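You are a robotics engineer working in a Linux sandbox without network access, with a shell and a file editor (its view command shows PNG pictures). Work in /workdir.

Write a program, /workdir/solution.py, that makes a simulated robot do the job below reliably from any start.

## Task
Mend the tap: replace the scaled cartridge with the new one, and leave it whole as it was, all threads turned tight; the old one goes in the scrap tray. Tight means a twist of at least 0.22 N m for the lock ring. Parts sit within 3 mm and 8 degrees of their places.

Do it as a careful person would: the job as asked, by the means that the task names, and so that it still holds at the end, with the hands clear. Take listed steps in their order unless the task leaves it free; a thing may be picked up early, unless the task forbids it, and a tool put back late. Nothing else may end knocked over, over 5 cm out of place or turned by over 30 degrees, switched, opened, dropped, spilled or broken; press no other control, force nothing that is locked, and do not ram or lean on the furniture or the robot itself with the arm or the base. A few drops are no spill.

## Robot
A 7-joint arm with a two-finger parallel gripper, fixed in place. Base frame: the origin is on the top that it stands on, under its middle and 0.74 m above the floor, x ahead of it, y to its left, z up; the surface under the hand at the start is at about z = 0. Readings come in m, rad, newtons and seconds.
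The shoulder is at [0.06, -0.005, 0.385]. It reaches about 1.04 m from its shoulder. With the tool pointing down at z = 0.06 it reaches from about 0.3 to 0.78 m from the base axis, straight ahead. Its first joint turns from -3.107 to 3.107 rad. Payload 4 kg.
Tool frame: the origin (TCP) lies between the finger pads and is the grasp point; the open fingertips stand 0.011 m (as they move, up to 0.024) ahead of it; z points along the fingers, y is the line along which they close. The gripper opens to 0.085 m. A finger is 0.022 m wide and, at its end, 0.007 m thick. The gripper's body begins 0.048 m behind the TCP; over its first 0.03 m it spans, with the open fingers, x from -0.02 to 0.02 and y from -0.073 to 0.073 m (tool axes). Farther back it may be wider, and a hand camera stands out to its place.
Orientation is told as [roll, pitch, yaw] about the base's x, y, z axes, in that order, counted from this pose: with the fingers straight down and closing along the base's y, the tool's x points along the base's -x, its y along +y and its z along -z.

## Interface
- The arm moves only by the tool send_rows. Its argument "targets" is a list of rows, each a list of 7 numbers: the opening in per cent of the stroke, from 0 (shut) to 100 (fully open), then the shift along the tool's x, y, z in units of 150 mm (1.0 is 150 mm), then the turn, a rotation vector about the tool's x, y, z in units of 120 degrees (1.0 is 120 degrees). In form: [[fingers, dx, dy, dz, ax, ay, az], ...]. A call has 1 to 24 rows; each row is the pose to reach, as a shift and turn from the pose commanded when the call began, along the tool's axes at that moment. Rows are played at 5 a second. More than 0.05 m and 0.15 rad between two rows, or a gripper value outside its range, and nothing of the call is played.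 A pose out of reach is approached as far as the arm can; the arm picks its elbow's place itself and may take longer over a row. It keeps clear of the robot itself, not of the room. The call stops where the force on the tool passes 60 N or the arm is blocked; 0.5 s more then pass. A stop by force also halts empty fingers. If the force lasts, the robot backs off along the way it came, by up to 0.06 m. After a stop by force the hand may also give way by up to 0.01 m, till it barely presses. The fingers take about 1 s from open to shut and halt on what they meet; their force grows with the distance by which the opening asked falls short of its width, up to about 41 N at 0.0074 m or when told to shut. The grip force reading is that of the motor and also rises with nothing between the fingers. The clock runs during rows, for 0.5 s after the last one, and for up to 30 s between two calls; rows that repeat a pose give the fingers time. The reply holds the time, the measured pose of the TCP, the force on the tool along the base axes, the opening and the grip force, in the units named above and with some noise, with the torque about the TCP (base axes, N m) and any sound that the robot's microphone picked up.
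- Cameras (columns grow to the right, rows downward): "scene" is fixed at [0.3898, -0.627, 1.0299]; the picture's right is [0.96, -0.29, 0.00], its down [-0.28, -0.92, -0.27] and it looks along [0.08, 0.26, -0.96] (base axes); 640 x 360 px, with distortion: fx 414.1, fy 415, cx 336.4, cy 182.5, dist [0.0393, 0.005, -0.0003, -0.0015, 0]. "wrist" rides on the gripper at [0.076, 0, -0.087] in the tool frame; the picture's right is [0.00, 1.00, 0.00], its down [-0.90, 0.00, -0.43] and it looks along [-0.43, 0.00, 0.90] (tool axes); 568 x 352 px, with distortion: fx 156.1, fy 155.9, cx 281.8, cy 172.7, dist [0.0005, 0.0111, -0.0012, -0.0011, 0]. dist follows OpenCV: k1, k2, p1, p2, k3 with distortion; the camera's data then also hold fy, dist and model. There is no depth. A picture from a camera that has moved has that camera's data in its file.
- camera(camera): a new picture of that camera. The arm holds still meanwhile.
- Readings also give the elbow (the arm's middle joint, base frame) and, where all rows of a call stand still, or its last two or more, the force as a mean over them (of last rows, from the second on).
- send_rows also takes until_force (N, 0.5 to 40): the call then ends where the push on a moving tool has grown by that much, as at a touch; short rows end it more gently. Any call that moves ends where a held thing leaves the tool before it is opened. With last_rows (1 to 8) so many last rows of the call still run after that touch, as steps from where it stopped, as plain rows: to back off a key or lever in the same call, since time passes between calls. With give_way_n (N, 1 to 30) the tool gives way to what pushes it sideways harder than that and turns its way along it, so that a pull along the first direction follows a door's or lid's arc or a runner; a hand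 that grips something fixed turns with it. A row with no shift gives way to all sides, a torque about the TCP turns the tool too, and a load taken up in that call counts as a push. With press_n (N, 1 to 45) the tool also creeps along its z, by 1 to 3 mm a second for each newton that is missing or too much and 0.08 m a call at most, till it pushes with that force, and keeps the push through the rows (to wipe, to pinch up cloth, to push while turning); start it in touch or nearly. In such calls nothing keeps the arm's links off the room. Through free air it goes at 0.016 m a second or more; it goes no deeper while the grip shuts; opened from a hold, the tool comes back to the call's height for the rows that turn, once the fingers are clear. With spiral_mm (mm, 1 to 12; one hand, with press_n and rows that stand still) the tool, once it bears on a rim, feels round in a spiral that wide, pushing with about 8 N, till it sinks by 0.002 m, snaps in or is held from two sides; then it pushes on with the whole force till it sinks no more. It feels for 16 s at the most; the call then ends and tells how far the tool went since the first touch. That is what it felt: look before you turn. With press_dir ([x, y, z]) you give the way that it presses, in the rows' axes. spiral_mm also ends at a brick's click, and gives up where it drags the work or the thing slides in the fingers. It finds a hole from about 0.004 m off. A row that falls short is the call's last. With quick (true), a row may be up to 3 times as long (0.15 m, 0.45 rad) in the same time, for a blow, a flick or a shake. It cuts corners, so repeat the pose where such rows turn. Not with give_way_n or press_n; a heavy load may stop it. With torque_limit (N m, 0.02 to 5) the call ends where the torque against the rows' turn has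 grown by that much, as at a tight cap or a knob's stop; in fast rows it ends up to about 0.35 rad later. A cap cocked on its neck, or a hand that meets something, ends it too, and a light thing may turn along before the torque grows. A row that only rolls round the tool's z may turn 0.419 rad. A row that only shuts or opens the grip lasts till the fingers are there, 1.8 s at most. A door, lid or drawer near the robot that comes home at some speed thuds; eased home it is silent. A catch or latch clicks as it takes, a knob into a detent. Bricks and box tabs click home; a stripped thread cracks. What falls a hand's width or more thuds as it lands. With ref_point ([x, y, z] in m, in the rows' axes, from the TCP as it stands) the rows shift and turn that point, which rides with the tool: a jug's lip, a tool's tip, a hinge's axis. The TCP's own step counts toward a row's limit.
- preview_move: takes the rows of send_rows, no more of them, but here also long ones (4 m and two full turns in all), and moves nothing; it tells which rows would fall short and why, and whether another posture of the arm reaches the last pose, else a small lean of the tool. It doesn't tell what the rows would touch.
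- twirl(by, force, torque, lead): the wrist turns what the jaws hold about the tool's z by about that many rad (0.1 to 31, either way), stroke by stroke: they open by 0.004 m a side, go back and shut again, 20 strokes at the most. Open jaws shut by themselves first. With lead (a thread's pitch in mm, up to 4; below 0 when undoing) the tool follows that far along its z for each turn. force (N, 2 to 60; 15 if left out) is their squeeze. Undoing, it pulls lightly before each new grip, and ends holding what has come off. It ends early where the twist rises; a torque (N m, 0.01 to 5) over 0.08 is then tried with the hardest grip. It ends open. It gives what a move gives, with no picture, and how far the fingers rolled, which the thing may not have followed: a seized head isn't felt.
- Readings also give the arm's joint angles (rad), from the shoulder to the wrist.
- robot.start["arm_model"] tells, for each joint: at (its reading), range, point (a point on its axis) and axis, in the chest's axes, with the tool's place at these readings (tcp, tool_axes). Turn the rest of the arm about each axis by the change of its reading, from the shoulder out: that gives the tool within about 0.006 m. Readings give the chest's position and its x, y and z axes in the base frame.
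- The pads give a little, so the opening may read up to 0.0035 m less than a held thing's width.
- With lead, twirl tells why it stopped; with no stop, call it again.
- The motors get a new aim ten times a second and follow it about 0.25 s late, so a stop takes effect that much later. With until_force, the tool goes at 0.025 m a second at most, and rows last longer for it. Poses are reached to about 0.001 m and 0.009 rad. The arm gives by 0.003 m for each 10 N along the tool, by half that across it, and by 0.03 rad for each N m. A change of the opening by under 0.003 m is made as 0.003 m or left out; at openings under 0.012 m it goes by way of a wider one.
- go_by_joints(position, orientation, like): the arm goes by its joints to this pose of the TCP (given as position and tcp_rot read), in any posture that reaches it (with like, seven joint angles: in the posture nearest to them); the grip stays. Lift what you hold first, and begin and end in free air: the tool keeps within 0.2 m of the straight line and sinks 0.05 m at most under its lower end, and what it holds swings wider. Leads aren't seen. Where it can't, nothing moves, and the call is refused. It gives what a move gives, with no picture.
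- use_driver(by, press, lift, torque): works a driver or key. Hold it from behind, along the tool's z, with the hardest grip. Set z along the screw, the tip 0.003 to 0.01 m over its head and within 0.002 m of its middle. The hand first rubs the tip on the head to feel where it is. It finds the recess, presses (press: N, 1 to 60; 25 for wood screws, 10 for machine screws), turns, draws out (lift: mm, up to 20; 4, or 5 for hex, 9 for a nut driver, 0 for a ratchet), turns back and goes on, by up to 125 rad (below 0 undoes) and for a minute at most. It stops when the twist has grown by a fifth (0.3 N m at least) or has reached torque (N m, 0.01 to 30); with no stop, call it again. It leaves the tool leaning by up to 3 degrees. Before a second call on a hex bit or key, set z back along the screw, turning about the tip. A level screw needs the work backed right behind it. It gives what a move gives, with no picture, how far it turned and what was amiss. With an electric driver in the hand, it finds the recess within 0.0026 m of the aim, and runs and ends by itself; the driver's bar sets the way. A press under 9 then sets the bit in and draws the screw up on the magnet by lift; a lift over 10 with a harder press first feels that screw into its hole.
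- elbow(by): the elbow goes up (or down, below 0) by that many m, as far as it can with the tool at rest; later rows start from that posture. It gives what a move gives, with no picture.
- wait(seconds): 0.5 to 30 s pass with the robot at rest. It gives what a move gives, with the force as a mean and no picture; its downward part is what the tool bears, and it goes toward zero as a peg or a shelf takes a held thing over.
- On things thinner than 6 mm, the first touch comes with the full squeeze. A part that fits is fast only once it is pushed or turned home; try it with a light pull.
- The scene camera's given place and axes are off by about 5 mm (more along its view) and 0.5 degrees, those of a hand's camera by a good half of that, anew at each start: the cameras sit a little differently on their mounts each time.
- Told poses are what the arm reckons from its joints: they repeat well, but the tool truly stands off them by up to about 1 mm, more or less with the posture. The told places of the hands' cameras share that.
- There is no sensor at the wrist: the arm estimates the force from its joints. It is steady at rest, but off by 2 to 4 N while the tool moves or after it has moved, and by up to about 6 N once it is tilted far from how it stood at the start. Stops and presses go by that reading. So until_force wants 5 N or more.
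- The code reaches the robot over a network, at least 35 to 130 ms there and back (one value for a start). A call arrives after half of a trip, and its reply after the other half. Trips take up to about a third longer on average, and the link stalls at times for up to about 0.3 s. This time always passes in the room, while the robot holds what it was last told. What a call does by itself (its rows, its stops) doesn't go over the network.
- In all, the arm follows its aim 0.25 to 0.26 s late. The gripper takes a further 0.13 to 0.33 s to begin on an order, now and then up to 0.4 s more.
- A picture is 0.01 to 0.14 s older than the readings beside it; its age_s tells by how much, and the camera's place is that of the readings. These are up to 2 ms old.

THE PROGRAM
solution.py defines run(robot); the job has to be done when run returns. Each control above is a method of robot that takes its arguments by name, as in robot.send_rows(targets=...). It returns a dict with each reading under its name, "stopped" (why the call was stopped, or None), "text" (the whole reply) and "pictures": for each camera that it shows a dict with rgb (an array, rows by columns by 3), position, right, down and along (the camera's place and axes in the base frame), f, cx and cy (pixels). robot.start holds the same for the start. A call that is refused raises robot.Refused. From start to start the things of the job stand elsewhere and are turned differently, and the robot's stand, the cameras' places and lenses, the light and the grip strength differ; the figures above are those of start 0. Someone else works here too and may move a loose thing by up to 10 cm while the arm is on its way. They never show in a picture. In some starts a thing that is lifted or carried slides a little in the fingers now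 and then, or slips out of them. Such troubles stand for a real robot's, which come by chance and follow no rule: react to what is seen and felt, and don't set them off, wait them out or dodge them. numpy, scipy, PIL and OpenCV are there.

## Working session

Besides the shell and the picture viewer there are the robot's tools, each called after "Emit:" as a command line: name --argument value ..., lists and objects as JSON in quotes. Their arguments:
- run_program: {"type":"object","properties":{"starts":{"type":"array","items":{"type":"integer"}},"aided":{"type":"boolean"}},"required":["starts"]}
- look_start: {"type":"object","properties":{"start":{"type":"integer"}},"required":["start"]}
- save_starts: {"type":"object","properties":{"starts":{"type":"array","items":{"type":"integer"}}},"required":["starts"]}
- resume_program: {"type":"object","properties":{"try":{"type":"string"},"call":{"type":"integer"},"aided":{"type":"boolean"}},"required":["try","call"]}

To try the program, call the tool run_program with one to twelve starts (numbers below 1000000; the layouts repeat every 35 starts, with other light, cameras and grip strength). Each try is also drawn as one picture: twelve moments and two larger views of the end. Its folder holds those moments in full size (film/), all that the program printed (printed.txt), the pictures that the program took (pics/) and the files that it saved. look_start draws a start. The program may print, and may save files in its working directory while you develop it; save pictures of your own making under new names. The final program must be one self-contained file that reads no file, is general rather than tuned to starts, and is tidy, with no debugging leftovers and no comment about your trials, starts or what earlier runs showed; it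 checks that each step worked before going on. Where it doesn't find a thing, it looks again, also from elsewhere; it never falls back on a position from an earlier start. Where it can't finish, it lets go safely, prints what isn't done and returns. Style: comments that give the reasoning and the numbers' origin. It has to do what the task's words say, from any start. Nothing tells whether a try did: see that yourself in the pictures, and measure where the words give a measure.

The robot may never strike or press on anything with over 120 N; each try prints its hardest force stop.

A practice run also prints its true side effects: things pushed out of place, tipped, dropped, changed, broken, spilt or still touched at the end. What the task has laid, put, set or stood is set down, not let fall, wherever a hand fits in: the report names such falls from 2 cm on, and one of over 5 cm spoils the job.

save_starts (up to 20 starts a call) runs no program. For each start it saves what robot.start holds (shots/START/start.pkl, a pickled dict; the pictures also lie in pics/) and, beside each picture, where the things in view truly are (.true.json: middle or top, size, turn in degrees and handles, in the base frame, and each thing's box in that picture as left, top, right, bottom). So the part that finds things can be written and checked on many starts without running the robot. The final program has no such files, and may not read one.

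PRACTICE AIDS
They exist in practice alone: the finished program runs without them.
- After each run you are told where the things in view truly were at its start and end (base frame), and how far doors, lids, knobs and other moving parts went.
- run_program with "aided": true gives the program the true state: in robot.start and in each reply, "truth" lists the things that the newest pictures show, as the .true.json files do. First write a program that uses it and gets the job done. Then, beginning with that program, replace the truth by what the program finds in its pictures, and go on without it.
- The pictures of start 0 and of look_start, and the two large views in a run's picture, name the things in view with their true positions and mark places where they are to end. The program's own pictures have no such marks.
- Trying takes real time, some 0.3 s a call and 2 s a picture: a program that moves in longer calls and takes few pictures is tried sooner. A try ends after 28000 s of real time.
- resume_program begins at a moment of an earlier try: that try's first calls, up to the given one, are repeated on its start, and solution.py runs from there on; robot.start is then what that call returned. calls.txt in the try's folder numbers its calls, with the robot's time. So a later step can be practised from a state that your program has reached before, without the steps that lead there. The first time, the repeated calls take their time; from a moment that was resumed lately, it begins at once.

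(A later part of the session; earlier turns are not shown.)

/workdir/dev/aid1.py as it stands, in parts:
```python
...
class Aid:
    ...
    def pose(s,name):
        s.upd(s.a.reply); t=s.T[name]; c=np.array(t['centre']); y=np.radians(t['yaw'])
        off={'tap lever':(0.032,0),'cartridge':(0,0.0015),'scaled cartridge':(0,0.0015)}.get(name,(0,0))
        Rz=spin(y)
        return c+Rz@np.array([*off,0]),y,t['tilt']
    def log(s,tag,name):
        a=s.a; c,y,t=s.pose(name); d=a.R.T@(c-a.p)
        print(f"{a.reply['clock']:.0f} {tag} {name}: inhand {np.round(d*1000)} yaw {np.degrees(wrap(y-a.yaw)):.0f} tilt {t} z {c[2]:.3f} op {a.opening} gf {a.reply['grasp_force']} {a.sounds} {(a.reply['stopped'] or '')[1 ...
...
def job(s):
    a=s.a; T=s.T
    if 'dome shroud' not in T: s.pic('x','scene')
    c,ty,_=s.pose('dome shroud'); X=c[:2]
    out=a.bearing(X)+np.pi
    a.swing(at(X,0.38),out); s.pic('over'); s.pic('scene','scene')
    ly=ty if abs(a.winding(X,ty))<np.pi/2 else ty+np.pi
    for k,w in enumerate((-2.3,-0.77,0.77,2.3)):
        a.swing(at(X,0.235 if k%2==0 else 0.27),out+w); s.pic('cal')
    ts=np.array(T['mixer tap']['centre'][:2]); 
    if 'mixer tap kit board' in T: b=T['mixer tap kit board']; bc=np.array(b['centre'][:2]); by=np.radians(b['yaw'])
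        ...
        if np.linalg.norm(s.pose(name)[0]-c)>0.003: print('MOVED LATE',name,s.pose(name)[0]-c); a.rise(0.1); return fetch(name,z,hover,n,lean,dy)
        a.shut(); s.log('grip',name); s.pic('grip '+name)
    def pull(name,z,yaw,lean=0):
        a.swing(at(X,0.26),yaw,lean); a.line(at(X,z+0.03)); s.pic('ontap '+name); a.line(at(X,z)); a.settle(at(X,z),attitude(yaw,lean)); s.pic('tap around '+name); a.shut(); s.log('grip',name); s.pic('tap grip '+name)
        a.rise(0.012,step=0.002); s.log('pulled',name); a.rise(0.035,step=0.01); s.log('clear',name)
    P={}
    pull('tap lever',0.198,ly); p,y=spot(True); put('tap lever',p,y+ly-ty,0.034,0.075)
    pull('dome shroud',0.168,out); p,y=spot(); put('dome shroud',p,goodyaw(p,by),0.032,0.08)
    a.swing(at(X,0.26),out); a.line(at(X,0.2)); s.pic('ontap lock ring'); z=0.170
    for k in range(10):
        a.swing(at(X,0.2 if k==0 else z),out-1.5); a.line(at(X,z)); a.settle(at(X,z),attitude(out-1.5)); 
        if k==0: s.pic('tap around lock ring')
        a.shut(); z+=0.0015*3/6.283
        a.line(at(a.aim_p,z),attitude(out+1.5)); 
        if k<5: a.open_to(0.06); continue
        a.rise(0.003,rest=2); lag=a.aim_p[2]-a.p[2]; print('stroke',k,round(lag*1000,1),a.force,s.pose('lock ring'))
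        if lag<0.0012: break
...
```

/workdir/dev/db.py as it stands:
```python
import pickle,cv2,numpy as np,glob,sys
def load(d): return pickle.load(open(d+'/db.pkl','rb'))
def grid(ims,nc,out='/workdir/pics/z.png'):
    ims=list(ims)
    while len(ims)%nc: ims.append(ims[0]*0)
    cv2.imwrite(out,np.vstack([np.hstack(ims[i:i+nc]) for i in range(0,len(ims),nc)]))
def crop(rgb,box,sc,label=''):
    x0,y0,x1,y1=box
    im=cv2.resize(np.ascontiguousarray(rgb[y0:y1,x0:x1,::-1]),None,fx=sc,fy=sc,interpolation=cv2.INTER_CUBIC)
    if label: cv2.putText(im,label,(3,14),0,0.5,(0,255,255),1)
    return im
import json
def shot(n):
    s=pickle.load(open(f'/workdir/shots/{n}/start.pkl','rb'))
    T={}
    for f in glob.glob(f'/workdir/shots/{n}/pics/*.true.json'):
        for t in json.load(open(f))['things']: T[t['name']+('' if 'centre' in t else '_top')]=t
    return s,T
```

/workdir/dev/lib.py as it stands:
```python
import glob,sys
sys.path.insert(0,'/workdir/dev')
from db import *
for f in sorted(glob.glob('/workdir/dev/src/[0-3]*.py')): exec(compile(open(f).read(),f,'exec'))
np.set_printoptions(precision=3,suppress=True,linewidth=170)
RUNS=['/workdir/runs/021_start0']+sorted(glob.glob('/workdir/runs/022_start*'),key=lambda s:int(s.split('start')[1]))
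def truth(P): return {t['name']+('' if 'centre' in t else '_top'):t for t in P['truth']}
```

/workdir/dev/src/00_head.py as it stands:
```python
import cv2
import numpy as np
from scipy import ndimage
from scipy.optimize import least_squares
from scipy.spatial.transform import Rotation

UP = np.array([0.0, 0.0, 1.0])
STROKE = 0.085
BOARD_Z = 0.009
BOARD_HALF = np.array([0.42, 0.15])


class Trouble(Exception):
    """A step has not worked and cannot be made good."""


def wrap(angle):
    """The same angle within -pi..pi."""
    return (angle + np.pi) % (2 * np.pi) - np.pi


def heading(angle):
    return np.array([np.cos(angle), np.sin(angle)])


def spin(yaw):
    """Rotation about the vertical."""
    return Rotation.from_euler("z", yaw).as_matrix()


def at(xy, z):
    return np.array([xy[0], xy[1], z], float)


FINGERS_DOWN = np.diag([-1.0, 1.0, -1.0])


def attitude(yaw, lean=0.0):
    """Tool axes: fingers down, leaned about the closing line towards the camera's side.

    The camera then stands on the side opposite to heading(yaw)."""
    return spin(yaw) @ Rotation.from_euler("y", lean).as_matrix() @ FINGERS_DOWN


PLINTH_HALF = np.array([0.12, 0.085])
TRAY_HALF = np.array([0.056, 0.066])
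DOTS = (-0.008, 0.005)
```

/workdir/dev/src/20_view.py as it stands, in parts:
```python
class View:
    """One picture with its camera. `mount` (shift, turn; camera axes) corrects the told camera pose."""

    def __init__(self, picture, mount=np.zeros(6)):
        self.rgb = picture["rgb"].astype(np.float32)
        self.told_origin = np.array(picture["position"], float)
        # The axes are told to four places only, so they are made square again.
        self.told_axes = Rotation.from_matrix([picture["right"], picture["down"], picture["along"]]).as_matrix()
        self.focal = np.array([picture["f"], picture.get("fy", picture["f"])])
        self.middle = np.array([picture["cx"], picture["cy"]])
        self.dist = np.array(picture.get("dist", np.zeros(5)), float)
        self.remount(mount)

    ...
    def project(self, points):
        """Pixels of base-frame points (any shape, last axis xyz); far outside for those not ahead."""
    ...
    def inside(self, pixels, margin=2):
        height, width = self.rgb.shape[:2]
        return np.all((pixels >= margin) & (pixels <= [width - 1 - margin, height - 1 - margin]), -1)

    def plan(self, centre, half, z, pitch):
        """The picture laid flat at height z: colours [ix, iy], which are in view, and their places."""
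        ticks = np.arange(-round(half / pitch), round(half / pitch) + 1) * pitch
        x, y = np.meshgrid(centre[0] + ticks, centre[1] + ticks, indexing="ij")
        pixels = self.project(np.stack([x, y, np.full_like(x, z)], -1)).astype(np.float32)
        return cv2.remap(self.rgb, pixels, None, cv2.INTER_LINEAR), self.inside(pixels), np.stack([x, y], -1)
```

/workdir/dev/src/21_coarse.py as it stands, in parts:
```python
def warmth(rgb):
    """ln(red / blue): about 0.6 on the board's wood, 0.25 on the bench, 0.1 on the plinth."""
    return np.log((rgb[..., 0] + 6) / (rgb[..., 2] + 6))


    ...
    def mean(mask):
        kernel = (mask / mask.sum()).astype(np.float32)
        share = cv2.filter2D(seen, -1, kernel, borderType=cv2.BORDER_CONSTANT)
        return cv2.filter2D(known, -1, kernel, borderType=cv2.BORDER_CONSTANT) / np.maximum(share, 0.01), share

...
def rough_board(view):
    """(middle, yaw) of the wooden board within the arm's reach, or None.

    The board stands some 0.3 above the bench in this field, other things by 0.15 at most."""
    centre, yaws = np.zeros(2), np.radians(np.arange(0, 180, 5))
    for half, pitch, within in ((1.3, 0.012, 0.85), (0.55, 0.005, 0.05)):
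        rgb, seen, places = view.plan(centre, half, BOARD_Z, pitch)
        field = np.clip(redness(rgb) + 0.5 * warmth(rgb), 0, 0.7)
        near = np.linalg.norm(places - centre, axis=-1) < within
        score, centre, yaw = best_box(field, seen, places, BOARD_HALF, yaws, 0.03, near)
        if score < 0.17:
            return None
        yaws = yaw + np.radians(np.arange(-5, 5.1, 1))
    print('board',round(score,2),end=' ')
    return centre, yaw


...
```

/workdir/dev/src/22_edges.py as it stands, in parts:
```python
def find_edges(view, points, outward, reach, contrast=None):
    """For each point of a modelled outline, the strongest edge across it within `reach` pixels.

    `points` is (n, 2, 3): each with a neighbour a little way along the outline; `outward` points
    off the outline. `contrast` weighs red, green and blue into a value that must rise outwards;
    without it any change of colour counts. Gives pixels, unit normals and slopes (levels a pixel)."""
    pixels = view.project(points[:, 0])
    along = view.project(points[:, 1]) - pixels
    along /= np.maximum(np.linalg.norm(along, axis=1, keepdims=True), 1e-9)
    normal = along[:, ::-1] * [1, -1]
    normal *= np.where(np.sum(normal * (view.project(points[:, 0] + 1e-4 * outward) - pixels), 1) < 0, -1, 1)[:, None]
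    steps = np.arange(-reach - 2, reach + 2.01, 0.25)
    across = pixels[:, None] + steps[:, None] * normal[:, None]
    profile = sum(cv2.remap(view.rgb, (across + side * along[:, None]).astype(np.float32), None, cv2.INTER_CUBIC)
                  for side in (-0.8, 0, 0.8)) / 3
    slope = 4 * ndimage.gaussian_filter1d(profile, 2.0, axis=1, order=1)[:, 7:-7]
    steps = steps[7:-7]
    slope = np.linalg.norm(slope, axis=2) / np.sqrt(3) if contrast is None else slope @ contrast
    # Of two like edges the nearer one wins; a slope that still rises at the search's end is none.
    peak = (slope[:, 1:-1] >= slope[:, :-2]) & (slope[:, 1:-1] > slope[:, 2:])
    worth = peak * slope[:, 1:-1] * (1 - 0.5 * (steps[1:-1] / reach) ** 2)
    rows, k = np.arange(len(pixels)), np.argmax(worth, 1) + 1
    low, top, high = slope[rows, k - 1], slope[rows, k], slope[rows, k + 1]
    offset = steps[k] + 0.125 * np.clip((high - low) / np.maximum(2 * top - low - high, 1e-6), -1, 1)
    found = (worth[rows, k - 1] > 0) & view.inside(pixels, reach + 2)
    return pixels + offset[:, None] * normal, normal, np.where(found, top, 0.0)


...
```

View /workdir/pics/z.png

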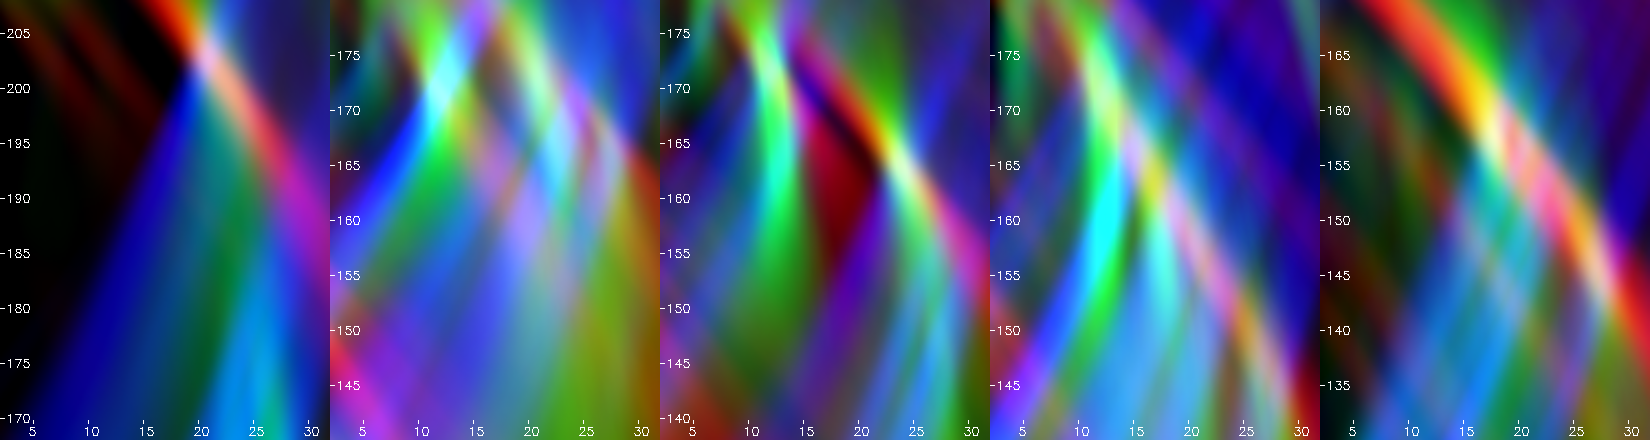

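```bash
cd /workdir && python - <<'EOF'
s=open('dev/src/20_view.py').read()
s=s.replace('''    def __init__(self, picture, mount=np.zeros(6)):
''','''    def __init__(self, picture, mount=np.zeros(6), hand=None):
        self.hand = hand
''')
s=s.replace('''    def plan(self''','''    def behind_hand(self, points):
        """Which points the fingers, their links or the palm hide, all taken as boxes."""
        if self.hand is None:
            return np.zeros(points.shape[:-1], bool)
        tcp, R, opening = self.hand
        eye, inner = (self.origin - tcp) @ R, opening / 2 + 0.0005
        way = (points - self.origin) @ R + 1e-9
        boxes = [((-0.04, -0.08, -0.1), (0.025, 0.08, -0.04))]
        for side in (-1, 1):
            boxes += [((-0.012, side * inner, -0.05), (0.012, side * (inner + 0.009), finger_lead(opening) + 0.001)),
                      ((-0.02, side * (inner + 0.006), -0.05), (0.02, side * 0.075, -0.006))]
        hidden = False
        for corners in np.array(boxes):
            a, b = (corners[0] - eye) / way, (corners[1] - eye) / way
            hidden = hidden | (np.minimum(a, b).max(-1) < np.minimum(np.maximum(a, b).min(-1), 1))
        return hidden

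    @cached_property
    def grain(self):
        """Each pixel's edge direction as (cos, sin) of its doubled angle, fading below 3 levels a pixel."""
        smooth = cv2.GaussianBlur(self.rgb, (0, 0), 0.7)
        gx, gy = cv2.Scharr(smooth, -1, 1, 0) / 32, cv2.Scharr(smooth, -1, 0, 1) / 32
        xx, yy, xy = (gx * gx).mean(-1), (gy * gy).mean(-1), (gx * gy).mean(-1)
        return np.stack([xx - yy, 2 * xy], -1) / (xx + yy + 3.0 ** 2)[..., None]

    def plan(self''')
s=s.replace('''        pixels = self.project(np.stack([x, y, np.full_like(x, z)], -1)).astype(np.float32)
        return cv2.remap(self.rgb, pixels, None, cv2.INTER_LINEAR), self.inside(pixels), np.stack([x, y], -1)''','''        points = np.stack([x, y, np.full_like(x, z)], -1)
        pixels = self.project(points)
        return sample(self.rgb, pixels), self.inside(pixels) & ~self.behind_hand(points), points[..., :2]''')
s='''

def sample(image, pixels, how=cv2.INTER_LINEAR):
    return cv2.remap(image, pixels.astype(np.float32), None, how)
'''+s
open('dev/src/20_view.py','w').write(s)
s=open('dev/src/00_head.py').read()
s='from functools import cached_property\n\n'+s+'''

def finger_lead(opening):
    """How far the fingertips stand ahead of the TCP: the 0.0575 m links swing on an arc."""
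    return np.sqrt(0.0575 ** 2 - (opening / 2 - 0.0055) ** 2) - 0.033
'''
open('dev/src/00_head.py','w').write(s)
s=open('dev/src/22_edges.py').read()
s=s.replace('''    profile = sum(cv2.remap(view.rgb, (across + side * along[:, None]).astype(np.float32), None, cv2.INTER_CUBIC)
                  for side in (-0.8, 0, 0.8)) / 3''','''    profile = sum(sample(view.rgb, across + side * along[:, None], cv2.INTER_CUBIC) for side in (-0.8, 0, 0.8)) / 3''')
s=s.replace("view.inside(pixels, reach + 2)","view.inside(pixels, reach + 2) & ~view.behind_hand(points[:, 0])")
open('dev/src/22_edges.py','w').write(s)
EOF
cat > dev/src/23_shapes.py <<'EOF'


def round_points(r, z, middle=(0.0, 0.0), spacing=0.002):
    """Points round a level circle, each with a neighbour, and the outward directions."""
    angles = np.linspace(0, 2 * np.pi, max(10, int(2 * np.pi * r / spacing)), endpoint=False)
    outward = np.column_stack([np.cos(angles), np.sin(angles), 0 * angles])
    points = at(middle, z) + r * outward
    return np.stack([points, points + 1e-4 * np.cross(UP, outward)], 1), outward


def brass(rgb):
    """0 on wood (ln green/blue about 0.35), 1 on brass (0.8 and more)."""
    return np.clip((np.log((rgb[..., 1] + 6) / (rgb[..., 2] + 6)) - 0.45) / 0.3, 0, 1)


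def chrome(rgb):
    """1 on grey, 0 on wood, on the bench's green and on blue."""
    return np.clip(2 - abs(np.log((rgb[..., 1] + 6) / (rgb[..., 2] + 6)) - 0.08) / 0.12, 0, 1)


def blue(rgb):
    return np.clip(-warmth(rgb) / 0.3, 0, 1)


class Shape:
    """What a part looks like, in its own axes from the middle of its foot.

    circles: (r, z, middle, contrast) of its edges; drums: (r, bottom, top) that hide them;
    tint: its colour's test; coloured, plain: circles (r, z) that have and lack that colour."""

    def __init__(self, circles, drums, tint, coloured, plain):
        self.circles, self.drums, self.tint = circles, drums, tint
        self.patches = [np.concatenate([round_points(r, z, spacing=0.006)[0][:, 0] for r, z in rings])
                        for rings in (coloured, plain)]

    def visible(self, points, eye):
        way = eye - points
        way[:, 2] = np.maximum(way[:, 2], 1e-6)
        nearest = -np.sum(points[:, :2] * way[:, :2], 1) / np.maximum(np.sum(way[:, :2] ** 2, 1), 1e-12)
        clear = np.ones(len(points), bool)
        for r, bottom, top in self.drums:
            enter, leave = np.maximum(bottom - points[:, 2], 0) / way[:, 2], (top - points[:, 2]) / way[:, 2]
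            closest = points[:, :2] + np.clip(nearest, enter, np.maximum(enter, leave))[:, None] * way[:, :2]
            clear &= (leave < 1e-4) | (np.linalg.norm(closest, axis=1) > r - 0.0002)
        return clear

    def edges(self, view, foot, R):
        """(points, outward, contrast) for each edge that the part does not hide from this view."""
        eye = (view.origin - foot) @ R
        for r, z, middle, contrast in self.circles:
            points, outward = round_points(r, z, middle)
            keep = self.visible(points[:, 0], eye)
            if keep.sum() > 2:
                yield points[keep], outward[keep], contrast

    def search(self, view, foot, R, shifts):
        """The best of the places foot + shifts, by edge directions and colour: (score 0..1, place)."""
        places = (foot + shifts)[:, None]
        points = np.concatenate([points[::2] for points, _, _ in self.edges(view, foot, R)]) @ R.T
        pixels = view.project(places + points[:, 0])
        x, y = np.moveaxis(view.project(places + points[:, 1]) - pixels, -1, 0)
        across = np.stack([y * y - x * x, -2 * x * y], -1) / (x * x + y * y + 1e-12)[..., None]
        agree = np.sum(sample(view.grain, pixels) * across, -1)
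        score = 0.6 * agree[:, ~view.behind_hand(foot + points[:, 0])].mean(1)
        field = self.tint(view.rgb).astype(np.float32)
        for patch, sign in zip(self.patches, (0.4, -0.4)):
            patch = patch[self.visible(patch, (view.origin - foot) @ R)] @ R.T
            score += sign * sample(field, view.project(places + patch)).mean(1)
        best = np.argmax(score)
        return float(score[best]), places[best, 0]

    def fit(self, views, foot, R, slack, axes=np.eye(3), start=None):
        """Fit the edges: (foot, axes of the part, share of its edges that were found).

        `slack` is the spread expected in shift and turn (along `axes`) about the pose given."""
        def pose(change):
            return foot + axes @ change[:3], Rotation.from_rotvec(axes @ change[3:]).as_matrix() @ R

        def misses(change):
            p, turned = pose(change)
            return np.concatenate([np.sum((view.project(p + points @ turned.T) - pixels) * normals, 1)
                                   for view, points, pixels, normals in marks])

        slack = np.asarray(slack, float)
        change = np.zeros(6) if start is None else np.r_[(start - foot) @ axes, 0, 0, 0]
        for reach in (3.0, 2.0, 1.5):
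            (p, turned), marks, sought = pose(change), [], 0
            for view in views:
                for points, outward, contrast in self.edges(view, p, turned):
                    placed = p + points @ turned.T
                    pixels, normals, slope = find_edges(view, placed, outward @ turned.T, reach, contrast)
                    marks.append((view, points[slope > 2.5, 0], pixels[slope > 2.5], normals[slope > 2.5]))
                    sought += np.sum(~view.behind_hand(placed[:, 0]))
            change = slack * least_squares(lambda c: np.r_[0.8 * damped(misses(c * slack), reach / 4), c],
                                           change / slack, max_nfev=12).x
        return *pose(change), np.sum(abs(misses(change)) < 0.7) / max(sought, 1)


def damped(misses, scale):
    """Misses (pixels) that count ever less beyond `scale`, since some edges found are the wrong ones."""
    return np.sign(misses) * scale * np.sqrt(np.log1p((misses / scale) ** 2))


def square_grid(half, pitch):
    ticks = np.arange(-round(half / pitch), round(half / pitch) + 1) * pitch
    return np.array([(x, y, 0.0) for x in ticks for y in ticks])


AXIS = (0.0, 0.0)
BLUE_INSIDE, RED_INSIDE = np.array([0.5, 0.0, -0.5]), np.array([-0.5, 0.5, 0.0])
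LEVER = Shape([(0.021, 0.0292, AXIS, None), (0.0235, 0.0, AXIS, None),
               (0.003, 0.0292, (DOTS[0], DOTS[1]), RED_INSIDE), (0.003, 0.0292, (DOTS[0], -DOTS[1]), BLUE_INSIDE)],
              [(0.0235, 0.0, 0.024)], chrome, [(0.016, 0.029)], [(0.03, 0.029)])
SHROUD = Shape([(0.013, 0.0263, AXIS, None), (0.0275, 0.0, AXIS, None), (0.0275, 0.0185, AXIS, None)],
               [(0.0275, 0.0, 0.0185)], chrome, [(0.019, 0.026)], [(0.008, 0.026), (0.034, 0.02)])
RING = Shape([(0.024, 0.015, AXIS, None), (0.0127, 0.015, AXIS, None), (0.024, 0.0, AXIS, None)],
             [(0.024, 0.0, 0.015)], brass, [(0.018, 0.015)], [(0.031, 0.008)])
CARTRIDGE = Shape([(0.0175, 0.002, AXIS, BLUE_INSIDE), (0.0175, 0.037, AXIS, BLUE_INSIDE),
                   (0.012, 0.037, AXIS, -BLUE_INSIDE), (0.012, 0.0486, AXIS, None)],
                  [(0.0175, 0.0, 0.037), (0.012, 0.037, 0.0486), (0.006, 0.0486, 0.068)],
                  blue, [(0.015, 0.037), (0.0175, 0.025)], [(0.008, 0.0486), (0.025, 0.02)])
EOF
sed -i "s/print('board',round(score,2),end=' ')/pass/; /print('plinth'/d; /print('tray'/d" dev/src/21_coarse.py; sed -i '/^    pass$/d' dev/src/21_coarse.py
cat >> dev/lib.py <<'EOF'
SH={'tap lever':LEVER,'dome shroud':SHROUD,'lock ring':RING,'cartridge':CARTRIDGE}
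HT={'tap lever':.029,'dome shroud':.0263,'lock ring':.015,'cartridge':.068,'scaled cartridge':.068}
def tpose(P,name):
    t=truth(P).get(name)
    if t is None: return None
    y=np.radians(t['yaw']); off={'tap lever':(0.032,0),'cartridge':(0,0.0015),'scaled cartridge':(0,0.0015)}.get(name,(0,0))
    return np.array(t['centre'])+spin(y)@[*off,-HT[name]/2],y,t['tilt']
def mk(P,x): return View(P,x[:6],(P['tcp'],P['R'],P['opening']))
def draw(v,shape,foot,R,sc=4,half=50,label=''):
    c=v.project(foot+R[:,2]*0.02).round().astype(int); x0,y0=np.clip(c-half,0,np.array(v.rgb.shape[1::-1])-2*half)
    im=crop(v.rgb.astype(np.uint8),(x0,y0,x0+2*half,y0+2*half),sc,label)
    for pts,o,con in shape.edges(v,foot,R):
        P=foot+pts[:,0]@R.T
        for p in v.project(P[~v.behind_hand(P)]):
            q=((p-[x0,y0]+0.5)*sc-0.5); cv2.circle(im,tuple((q*16).astype(int)),14,(0,255,0),-1,cv2.LINE_AA,4)
    return im
EOF
cat > /tmp/b.py <<'EOF'
exec(open('/workdir/dev/lib.py').read())
import time
C=pickle.load(open('dev/cal.pkl','rb'))
ims=[]
for d in RUNS:
    D=load(d); x=C[d]
    for name,sh in SH.items():
        o=[]
        for tag in ('high','hover','around','grip'):
            P=[P for P in D if P['tag']==tag+' '+name]
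            if not P: continue
            P=P[-1]; v=mk(P,x); tp=tpose(P,name)
            if tp is None: continue
            f0,y,_=tp; f0[2]=0.009
            sc,f=sh.search(v,f0+[.011,.007,0],spin(y),square_grid(0.1 if tag=='high' else 0.02,0.002 if tag=='high' else 0.001))
            f,R,q=sh.fit([v],f,spin(y),[.003,.003,.0005,1e-3,1e-3,.1])
            e=P['R'].T@(f-f0)*1000
            o.append(f'{sc:.2f} {q:.2f} [{e[0]:4.1f} {e[1]:4.1f} {e[2]:4.1f}]')
            if d in (RUNS[0],) : ims.append(draw(v,sh,f,R,label=tag))
        if o: print(d[-7:],name[-6:],' | '.join(o))
grid(ims,4)
EOF
python /tmp/b.py | sort -k2,2 -s
```

```text
_start0  lever 0.75 0.82 [ 0.9 -1.3  0.0] | 0.76 0.94 [-0.0 -1.0  0.1] | 0.73 0.87 [ 0.0 -1.0  0.1] | 0.51 0.88 [-0.3 -0.5  0.1]
_start1  lever 0.72 0.89 [ 1.3  0.6  0.2]
_start2  lever 0.73 0.79 [ 0.8 -0.0 -0.0] | 0.72 0.91 [ 0.9  0.3  0.1] | 0.76 0.91 [ 0.6 -0.0  0.0] | 0.58 0.95 [ 0.5  0.5  0.1]
_start3  lever 0.79 0.75 [-1.0  0.1  0.0] | 0.77 0.90 [-1.0  0.2  0.1] | 0.80 0.90 [-0.9  0.3  0.0] | 0.56 0.91 [-1.8  0.3  0.0]
_start4  lever 0.69 0.77 [ 2.0 -0.3 -0.0] | 0.73 0.91 [ 1.9 -0.6  0.1] | 0.75 0.91 [ 1.7 -1.0  0.0] | 0.55 0.86 [ 1.6 -0.9  0.1]
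_start6  lever 0.74 0.87 [-0.7 -0.1  0.1]
start11  lever 0.71 0.78 [ 1.4  1.3 -0.0] | 0.65 0.73 [ 1.3  1.6 -0.3] | 0.60 0.78 [ 0.5  1.7  0.1] | 0.46 0.81 [ 1.0  1.7  0.1]
start12  lever 0.73 0.73 [-1.2 -0.0 -0.0] | 0.73 0.88 [-1.7  0.2  0.1] | 0.70 0.91 [-1.7  0.1 -0.1] | 0.56 0.98 [-1.7  0.0 -0.0]
start15  lever 0.66 0.80 [ 0.1  1.0 -0.0] | 0.68 0.91 [ 0.8  1.1  0.2] | 0.69 0.88 [ 0.0  1.2  0.0] | 0.54 0.91 [-1.1  1.4 -0.0]
start18  lever 0.75 0.80 [ 0.8  0.5 -0.0] | 0.75 0.91 [ 0.7  0.4  0.2] | 0.71 0.96 [ 0.2  0.7  0.1] | 0.48 0.93 [ 0.3  0.5  0.3]
start21  lever 0.68 0.76 [ 2.1  0.1 -0.0] | 0.71 0.72 [ 2.1  0.1 -0.2] | 0.63 0.77 [ 1.2  0.0  0.3] | 0.48 0.84 [ 1.3 -0.3  0.1]
start25  lever 0.68 0.74 [-0.6  1.8 -0.1] | 0.75 0.69 [ 0.0  2.1 -0.1] | 0.62 0.78 [-0.7  2.6  0.1] | 0.55 0.83 [-0.9  1.5  0.0]
start32  lever 0.74 0.74 [ 0.8 -1.0 -0.0] | 0.74 0.87 [ 0.1  0.2  0.2] | 0.73 0.86 [ 0.6  0.2  0.0] | 0.58 0.87 [ 0.5  0.6  0.1]
_start0 k ring 0.88 0.79 [ 0.2 -1.3 -0.0] | 0.88 0.85 [-0.2 -1.2  0.0] | 0.80 0.87 [-0.0 -1.0 -0.0] | 0.79 0.87 [-0.5 -0.7  0.1]
_start1 k ring 0.78 0.78 [ 1.1  0.3  0.1]
_start2 k ring 0.84 0.79 [ 1.0  0.8 -0.0] | 0.85 0.88 [ 0.5  1.1  0.1] | 0.83 0.94 [ 0.4  1.2 -0.1] | 0.82 0.88 [ 0.5  0.7 -0.1]
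_start3 k ring 0.88 0.78 [-0.7 -0.6 -0.0] | 0.87 0.84 [-0.8 -0.1 -0.0] | 0.77 0.89 [-1.1 -0.3  0.1] | 0.80 0.87 [-1.1  0.3  0.1]
_start4 k ring 0.84 0.82 [ 1.6 -0.0 -0.1] | 0.83 0.93 [ 1.3  0.0 -0.1] | 0.81 0.93 [ 1.3  0.0  0.0] | 0.78 0.92 [ 0.8 -0.6  0.0]
_start6 k ring 0.89 0.87 [-1.1 -0.1 -0.0]
start11 k ring 0.95 0.88 [ 1.3  0.6  0.0] | 0.55 0.99 [ 1.2  0.9 -0.3] | 0.54 0.99 [ 0.8  1.3 -0.1] | 0.49 0.94 [ 0.8  1.0 -0.1]
start12 k ring 0.87 0.80 [-1.0 -0.6 -0.0] | 0.86 0.85 [-1.8  0.3 -0.1] | 0.81 0.93 [-1.8  0.2 -0.2] | 0.83 0.90 [-1.6  0.4 -0.0]
start15 k ring 0.92 0.88 [ 1.4 -1.7  0.1] | 0.63 0.96 [ 1.2 -0.7  0.1] | 0.60 0.96 [ 1.0 -0.7  0.1] | 0.61 0.93 [ 1.1 -0.6  0.1]
start18 k ring 0.96 0.86 [-0.1 -0.8  0.1] | 0.55 0.96 [-0.6  0.3  0.0] | 0.59 0.94 [-0.2 -0.5  0.1] | 0.60 0.95 [-0.2 -0.6  0.1]
start21 k ring 0.89 0.82 [-0.6 -0.1 -0.0] | 0.88 0.88 [-1.0  0.5  0.1] | 0.78 0.87 [-0.9  0.6  0.2] | 0.80 0.84 [-0.9  0.4  0.1]
start25 k ring 0.85 0.80 [ 0.5 -2.2 -0.0] | 0.79 0.87 [ 1.1 -1.2  0.1] | 0.73 0.90 [ 0.9 -1.2 -0.0] | 0.72 0.84 [ 0.9 -1.2 -0.0]
start32 k ring 0.84 0.72 [ 0.7 -0.6 -0.0] | 0.86 0.86 [ 0.4  0.7  0.1] | 0.78 0.84 [ 0.1  0.4  0.2] | 0.80 0.81 [-0.5  0.6  0.2]
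_start0 shroud 0.78 0.69 [-0.0 -0.5  0.0] | 0.76 0.72 [-1.0 -0.3 -0.2] | 0.74 0.83 [-0.7 -0.1 -0.5] | 0.66 0.82 [-0.8 -0.3 -0.6]
_start1 shroud 0.76 0.52 [ 0.7  0.3 -0.1]
_start2 shroud 0.78 0.69 [-0.6  0.2  0.0] | 0.79 0.64 [ 0.1  0.2 -0.3] | 0.75 0.76 [-0.1 -0.1 -0.8] | 0.62 0.71 [ 0.1  0.3 -0.7]
_start3 shroud 0.75 0.66 [-2.0 -0.6  0.0] | 0.80 0.64 [-1.7  0.4 -0.2] | 0.78 0.83 [-1.5  0.5 -0.3] | 0.69 0.79 [-1.5  0.1 -0.4]
_start4 shroud 0.78 0.64 [-0.3 -1.2  0.0] | 0.69 0.71 [ 1.2 -0.7 -0.3] | 0.66 0.82 [ 1.1 -1.1 -0.3] | 0.66 0.86 [ 1.2 -0.7 -0.3]
_start6 shroud 0.73 0.65 [-0.5 -1.1 -0.1]
start11 shroud 0.72 0.79 [ 0.2  1.5  0.0] | 0.71 0.70 [ 0.7  1.3 -0.4] | 0.67 0.73 [ 0.4  1.6 -0.5] | 0.60 0.69 [ 0.6  1.3 -0.7]
start12 shroud 0.72 0.63 [-2.4 -1.0  0.0] | 0.75 0.58 [-2.7 -1.0 -0.0] | 0.71 0.80 [-2.3 -0.3 -0.5] | 0.59 0.71 [-1.3  0.5 -0.4]
start15 shroud 0.66 0.58 [-2.0  0.4  0.0] | 0.70 0.67 [-0.5  1.4 -0.2] | 0.63 0.74 [-0.5  1.4 -0.4] | 0.59 0.76 [-0.5  1.3 -0.5]
start18 shroud 0.75 0.75 [-0.2 -1.1  0.0] | 0.74 0.80 [ 0.2 -0.9 -0.1] | 0.70 0.76 [ 0.1  0.2 -0.6] | 0.64 0.82 [ 0.1  0.2 -0.5]
start21 shroud 0.73 0.61 [-3.1 -0.6 -0.0] | 0.74 0.53 [-2.0  0.1 -0.2] | 0.67 0.70 [-1.8  0.3 -0.5] | 0.56 0.60 [-2.0 -0.1 -0.4]
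start25 shroud 0.74 0.70 [ 0.3 -1.5 -0.0] | 0.73 0.59 [ 1.0 -1.2 -0.1] | 0.69 0.69 [ 1.2 -0.7 -0.7] | 0.60 0.61 [ 1.0 -0.8 -0.4]
start32 shroud 0.77 0.63 [ 0.6  0.3  0.0] | 0.78 0.59 [ 0.4  0.1 -0.2] | 0.76 0.78 [ 0.7  0.4 -0.5] | 0.65 0.74 [ 0.1  0.9 -0.5]
_start0 tridge 0.74 0.80 [-0.3 -0.4  0.0] | 0.78 0.77 [ 0.1 -0.4  0.0] | 0.80 0.78 [-0.3 -0.4 -0.0] | 0.68 0.61 [-0.1 -0.0  0.1]
_start1 tridge 0.61 0.90 [ 0.8  0.1  0.3] | 0.79 0.83 [ 0.8  0.3  0.3] | 0.78 0.78 [ 0.5  0.6  0.3] | 0.53 0.57 [ 0.4 -0.1  0.2]
_start2 tridge 0.72 0.80 [-0.6 -0.4  0.0] | 0.72 0.66 [ 0.1 -0.2  0.1] | 0.72 0.60 [-0.0 -0.4  0.1] | 0.80 0.52 [-2.7 -0.5  0.0]
_start3 tridge 0.67 0.78 [-0.8  0.4 -0.0] | 0.77 0.76 [-1.3  0.7  0.0] | 0.76 0.81 [-1.1  0.8 -0.0] | 0.65 0.68 [-1.4  1.2  0.0]
_start4 tridge 0.64 0.79 [ 0.2 -1.8 -0.0] | 0.71 0.80 [ 0.4 -1.6  0.1] | 0.71 0.78 [ 0.5 -1.7  0.0] | 0.60 0.67 [ 0.4 -1.5  0.1]
_start6 tridge 0.51 0.35 [ 5.2 -17.0  1.5] | 0.54 0.36 [ 6.7 -16.1  1.8] | 0.42 0.22 [19.3 -1.4  0.1] | 0.41 0.21 [19.5 -1.9  0.1]
start11 tridge 0.66 0.76 [-0.1 -1.0 -0.0] | 0.77 0.78 [ 0.0 -0.3  0.0] | 0.78 0.77 [ 0.2 -0.4 -0.0] | 0.69 0.69 [ 0.2 -1.3  0.0]
start12 tridge 0.71 0.75 [ 0.3  1.6  0.0] | 0.74 0.71 [ 0.0  1.8  0.1] | 0.69 0.64 [ 0.5  2.0  0.0] | 0.76 0.46 [-1.4  1.6 -0.0]
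start15 tridge 0.79 0.79 [ 0.6  1.1  0.0] | 0.80 0.70 [ 0.8  1.4  0.0] | 0.80 0.66 [ 1.0  1.4  0.0] | 0.71 0.54 [ 1.0  1.5  0.0]
start18 tridge 0.76 0.79 [-0.4  0.3  0.0] | 0.83 0.68 [-0.1  0.5  0.1] | 0.84 0.67 [-0.1  0.4  0.1] | 0.81 0.49 [-0.3  0.0  0.1]
start21 tridge 0.59 0.77 [ 0.6  0.5  0.0] | 0.60 0.72 [ 0.6  0.3  0.0] | 0.63 0.66 [ 0.7  0.6 -0.0] | 0.54 0.42 [ 1.3  0.4  0.0]
start25 tridge 0.68 0.79 [-2.0 -1.8 -0.0] | 0.81 0.53 [-1.1 -0.9  0.0] | 0.81 0.52 [-0.9 -0.9  0.0] | 0.78 0.56 [-4.4 -0.2  0.0]
start32 tridge 0.73 0.79 [ 0.6  0.2 -0.0] | 0.84 0.53 [ 1.0  0.2  0.0] | 0.83 0.48 [ 1.5 -0.0  0.0] | 0.87 0.39 [ 1.4  0.5  0.1]
```

View /workdir/pics/z.png

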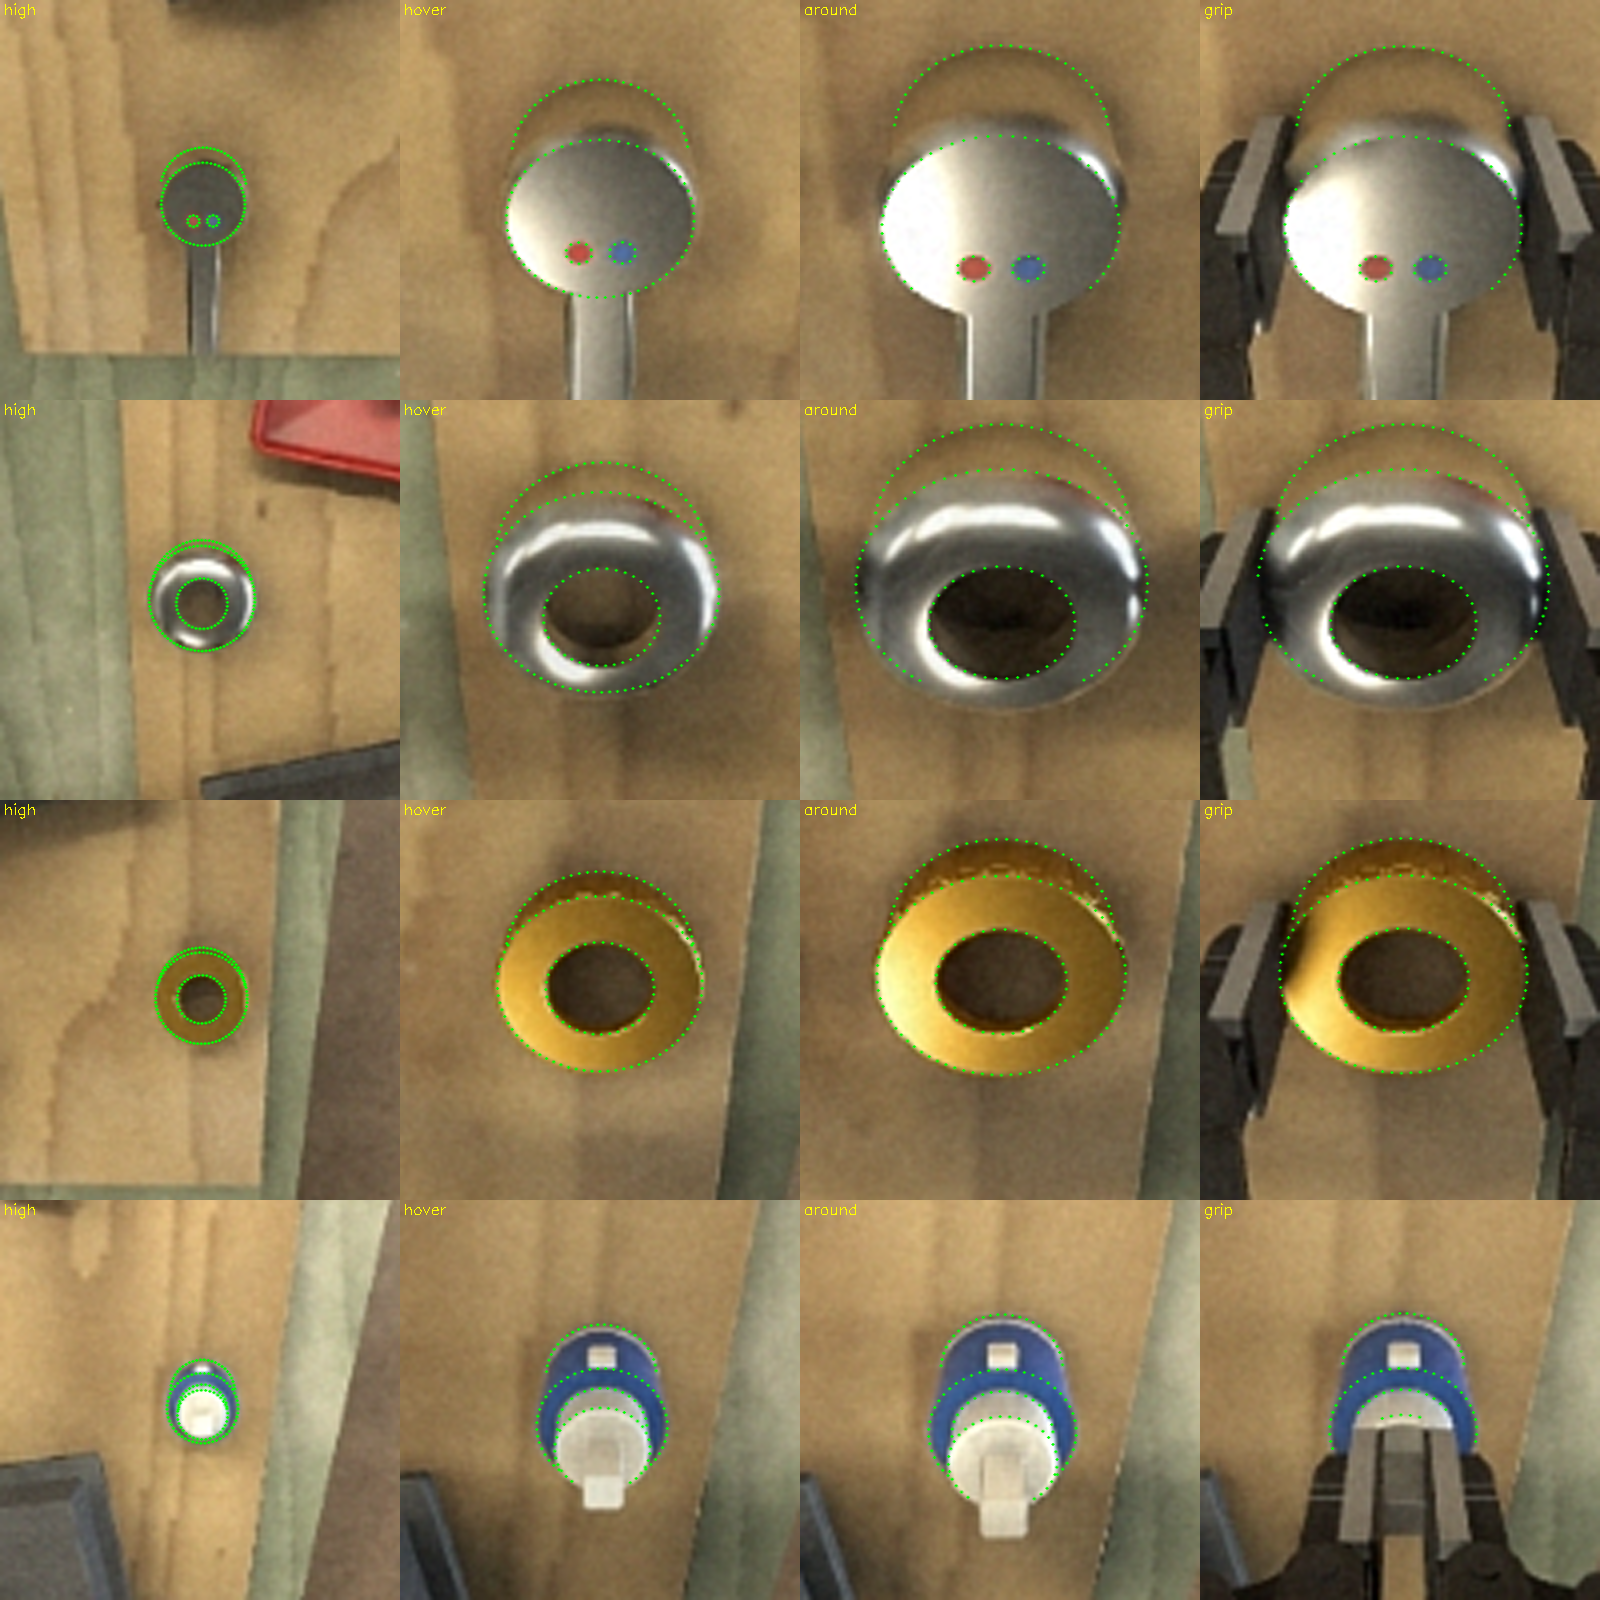

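```bash
cd /workdir && sed -i 's/boxes = \[((-0.04, -0.08, -0.1), (0.025, 0.08, -0.04))\]/boxes = [((-0.04, -0.08, -0.1), (0.02, 0.08, -0.048))]/' dev/src/20_view.py && cat > /tmp/b.py <<'EOF'
exec(open('/workdir/dev/lib.py').read())
C=pickle.load(open('dev/cal.pkl','rb'))
DB={d:[P for P in load(d) if P['tag'].split()[0] in ('high','hover','around')] for d in RUNS}
for name,sh in SH.items():
    S=[]
    for d in RUNS:
        V=[]
        for tag in ('hover','around'):
            P=[P for P in DB[d] if P['tag']==tag+' '+name]
            if P: V.append(mk(P[-1],C[d])); PP=P[-1]
        if len(V)<2 or (name=='cartridge' and d.endswith('t6')): continue
        f0,y,_=tpose(PP,name); f0[2]=0.009
        sc,f=sh.search(V[1],f0,spin(y),square_grid(0.006,0.001)); S.append([V,f,spin(y)])
    for it in range(3):
        M=[]
        for s in S:
            s[1][2]=.009; s[1],s[2],q=sh.fit(s[0],s[1],s[2],[.003,.003,.001,1e-3,1e-3,.1]); m=[]
            for v in s[0]:
                for i,(r,z,mid,con) in enumerate(sh.circles):
                    pts,out=round_points(r,z,mid); k=sh.visible(pts[:,0],(v.origin-s[1])@s[2]); pts,out=pts[k],out[k]
                    if len(pts)<3: continue
                    px,n,sl=find_edges(v,s[1]+pts@s[2].T,out@s[2].T,2.5 if it==0 else 1.5,con); k=sl>2.5
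                    m.append((v,i,pts[k,0],out[k],px[k],n[k]))
            M.append(m)
        nc=len(sh.circles)
        def res(x,parts=False):
            o=[[] for _ in range(nc)]
            for j,(s,m) in enumerate(zip(S,M)):
                for v,i,p,out,px,n in m:
                    o[i].append(np.sum((v.project(s[1]+x[2*nc+3*j:][:3]+(p+out*x[2*i]+UP*x[2*i+1])@s[2].T)-px)*n,1))
            if parts: return [np.concatenate(a) for a in o]
            return np.r_[damped(np.concatenate(sum(o,[])),0.4),[(s[1][2]+x[2*nc+3*j+2]-.009)/.001 for j,s in enumerate(S)],x[:2*nc]/.003]
        x=least_squares(res,np.zeros(2*nc+3*len(S)),x_scale=1e-3,max_nfev=6).x
        sh.circles=[(c[0]+x[2*i],c[1]+x[2*i+1],*c[2:]) for i,c in enumerate(sh.circles)]
    print(name,[(round(c[0]*1000,2),round(c[1]*1000,2),len(r),round(1.48*np.median(abs(r)),2)) for c,r in zip(sh.circles,res(x,True))],np.array([s[1][2] for s in S])*1000)
EOF
time python /tmp/b.py | sed 's/np.float64//g'
```

```text
tap lever [((20.77), (29.93), 1337, (0.34)), ((23.36), (1.14), 567, (0.32)), ((2.67), (29.81), 220, (0.18)), ((2.74), (29.91), 220, (0.2))] [8.687 9.083 8.824 8.995 9.388 9.068 9.222 8.953 9.014 9.164 8.553]
dome shroud [((13.18), (27.0), 896, (0.25)), ((27.87), (0.49), 751, (0.28)), ((27.94), (20.15), 1748, (0.67))] [9.035 9.452 8.591 9.159 9.246 9.233 9.459 9.288 8.936 9.209 8.641]
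lock ring [((23.98), (15.32), 1646, (0.31)), ((12.54), (15.3), 858, (0.22)), ((24.16), (1.23), 739, (0.25))] [9.013 9.086 9.03  9.052 9.416 9.523 8.887 8.636 8.669 9.12  8.741]Traceback (most recent call last):
  File "/tmp/b.py", line 35, in <module>
    print(name,[(round(c[0]*1000,2),round(c[1]*1000,2),len(r),round(1.48*np.median(abs(r)),2)) for c,r in zip(sh.circles,res(x,True))],np.array([s[1][2] for s in S])*1000)
                                                                                                                         ~~~^^^^^^^^
  File "/tmp/b.py", line 31, in res
    if parts: return [np.concatenate(a) for a in o]
                      ~~~~~~~~~~~~~~^^^
ValueError: need at least one array to concatenate

real	0m21.515s
user	0m27.299s
sys	0m0.341s
```

```bash
cd /workdir && sed -i "s/^for name,sh in SH.items():/for name,sh in list(SH.items())[3:]:/; s/^        sh.circles=\[(c\[0\]+x.*/&\n        c=sh.circles; sh.drums=[(min(c[0][0],c[1][0]),0,c[1][1]),(min(c[2][0],c[3][0]),c[1][1],c[3][1]),(0.006,c[3][1],.068)]; sh.circles[2]=(c[2][0],max(c[2][1],c[1][1]),*c[2][2:])/" /tmp/b.py && sed -i 's/Shape(\[(0.0175, 0.002, AXIS/Shape([(0.0175, 0.004, AXIS/' dev/src/23_shapes.py && python /tmp/b.py | sed 's/np.float64//g'
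cat > /tmp/c.py <<'EOF'
exec(open('/workdir/dev/lib.py').read())
for d in RUNS:
    D=load(d); o=[]
    for P in D:
        T=truth(P)
        if P['tag'].startswith('seated') and 'mixer tap' in T: o.append((P['tag'][7:11],T['mixer tap']['yaw'],T['mixer tap']['centre'][:2],T.get('cartridge',{}).get('yaw')))
    print(d[-7:],o)
for n in range(35):
    s,T=shot(n); X=np.array(T['dome shroud']['centre'][:2]); c=np.array(T['cartridge']['centre'][:2]); t=np.array(T['scrap tray_top']['top'][:2])
    print(n,np.round([np.linalg.norm(c-X),np.linalg.norm(c-t),np.hypot(c[0]-.06,c[1]),np.hypot(t[0]-.06,t[1]),np.hypot(X[0]-.06,X[1])],2),end='\n' if n%3==2 else '   ')
EOF
python /tmp/c.py
```

```text
cartridge [((17.0), (8.17), 594, (0.27)), ((17.34), (36.83), 781, (0.32)), ((12.08), (36.94), 474, (0.18)), ((11.98), (49.46), 670, (0.23))] [9.432 9.393 8.545 9.126 8.991 9.115 9.069 8.962 8.949 8.876 8.863 8.718]
_start0 [('cart', 15.0, [0.324, -0.374], 15.0), ('lock', 15.0, [0.324, -0.374], 15.0), ('dome', 15.0, [0.324, -0.374], 15.0), ('tap ', 15.0, [0.324, -0.374], 15.0)]
_start1 []
_start2 [('cart', -42.0, [0.098, -0.534], -42.0), ('lock', -42.0, [0.098, -0.534], -42.0), ('dome', -42.0, [0.098, -0.534], -42.0), ('tap ', -42.0, [0.098, -0.534], -42.0)]
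_start3 [('cart', -53.0, [-0.009, -0.494], -53.0), ('lock', -53.0, [-0.009, -0.494], -53.0), ('dome', -53.0, [-0.009, -0.494], -53.0), ('tap ', -53.0, [-0.009, -0.494], -53.0)]
_start4 [('cart', -35.0, [0.073, -0.457], -35.0), ('lock', -35.0, [0.073, -0.457], -35.0), ('dome', -35.0, [0.073, -0.457], -35.0), ('tap ', -35.0, [0.073, -0.457], -35.0)]
_start6 []
start11 [('cart', -11.0, [0.174, -0.338], -11.0), ('lock', -11.0, [0.174, -0.338], -11.0), ('dome', -11.0, [0.174, -0.338], -11.0), ('tap ', -11.0, [0.174, -0.339], -11.0)]
start12 [('cart', -55.0, [0.006, -0.524], -55.0), ('lock', -55.0, [0.006, -0.525], -55.0), ('dome', -55.0, [0.006, -0.525], -55.0), ('tap ', -55.0, [0.006, -0.525], -55.0)]
start15 [('cart', -34.0, [0.037, -0.452], -34.0), ('lock', -33.0, [0.037, -0.452], -34.0), ('dome', -33.0, [0.037, -0.452], -34.0), ('tap ', -33.0, [0.037, -0.452], -34.0)]
start18 [('cart', 20.0, [0.248, -0.303], 20.0), ('lock', 20.0, [0.248, -0.303], 20.0), ('dome', 20.0, [0.248, -0.303], 20.0), ('tap ', 20.0, [0.248, -0.303], 20.0)]
start21 [('cart', 89.0, [0.386, 0.295], 89.0), ('lock', 89.0, [0.386, 0.295], 89.0), ('dome', 89.0, [0.386, 0.295], 89.0), ('tap ', 89.0, [0.386, 0.295], 89.0)]
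start25 [('cart', 74.0, [0.364, 0.352], 74.0), ('lock', 74.0, [0.364, 0.352], 74.0), ('dome', 74.0, [0.364, 0.352], 74.0), ('tap ', 74.0, [0.364, 0.352], 74.0)]
start32 [('cart', -73.0, [0.163, -0.54], -73.0), ('lock', -73.0, [0.163, -0.54], -73.0), ('dome', -73.0, [0.164, -0.54], -73.0), ('tap ', -73.0, [0.164, -0.54], -73.0)]
0 [0.28 0.13 0.73 0.69 0.47]   1 [0.2  0.11 0.73 0.68 0.53]   2 [0.15 0.2  0.69 0.82 0.56]
3 [0.18 0.14 0.64 0.76 0.52]   4 [0.24 0.21 0.72 0.76 0.48]   5 [0.18 0.2  0.69 0.67 0.51]
6 [0.18 0.19 0.68 0.74 0.5 ]   7 [0.15 0.24 0.62 0.75 0.49]   8 [0.17 0.14 0.63 0.75 0.49]
9 [0.18 0.19 0.45 0.35 0.6 ]   10 [0.15 0.22 0.62 0.77 0.48]   11 [0.21 0.2  0.52 0.6  0.37]
12 [0.16 0.14 0.65 0.77 0.55]   13 [0.15 0.24 0.73 0.76 0.59]   14 [0.23 0.11 0.61 0.56 0.4 ]
15 [0.22 0.11 0.68 0.6  0.47]   16 [0.15 0.12 0.63 0.71 0.53]   17 [0.26 0.18 0.73 0.77 0.49]
18 [0.19 0.13 0.54 0.51 0.36]   19 [0.2  0.19 0.52 0.67 0.39]   20 [0.17 0.15 0.64 0.76 0.5 ]
21 [0.14 0.22 0.57 0.75 0.46]   22 [0.16 0.12 0.68 0.73 0.56]   23 [0.15 0.35 0.63 0.33 0.56]
24 [0.16 0.18 0.68 0.85 0.58]   25 [0.16 0.24 0.63 0.82 0.49]   26 [0.2  0.18 0.6  0.77 0.45]
27 [0.15 0.09 0.66 0.73 0.52]   28 [0.24 0.17 0.53 0.37 0.57]   29 [0.21 0.12 0.66 0.76 0.48]
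30 [0.2  0.12 0.73 0.68 0.53]   31 [0.28 0.11 0.52 0.61 0.33]   32 [0.18 0.11 0.72 0.82 0.58]
33 [0.15 0.2  0.56 0.76 0.47]   34 [0.17 0.12 0.61 0.71 0.47]   
```

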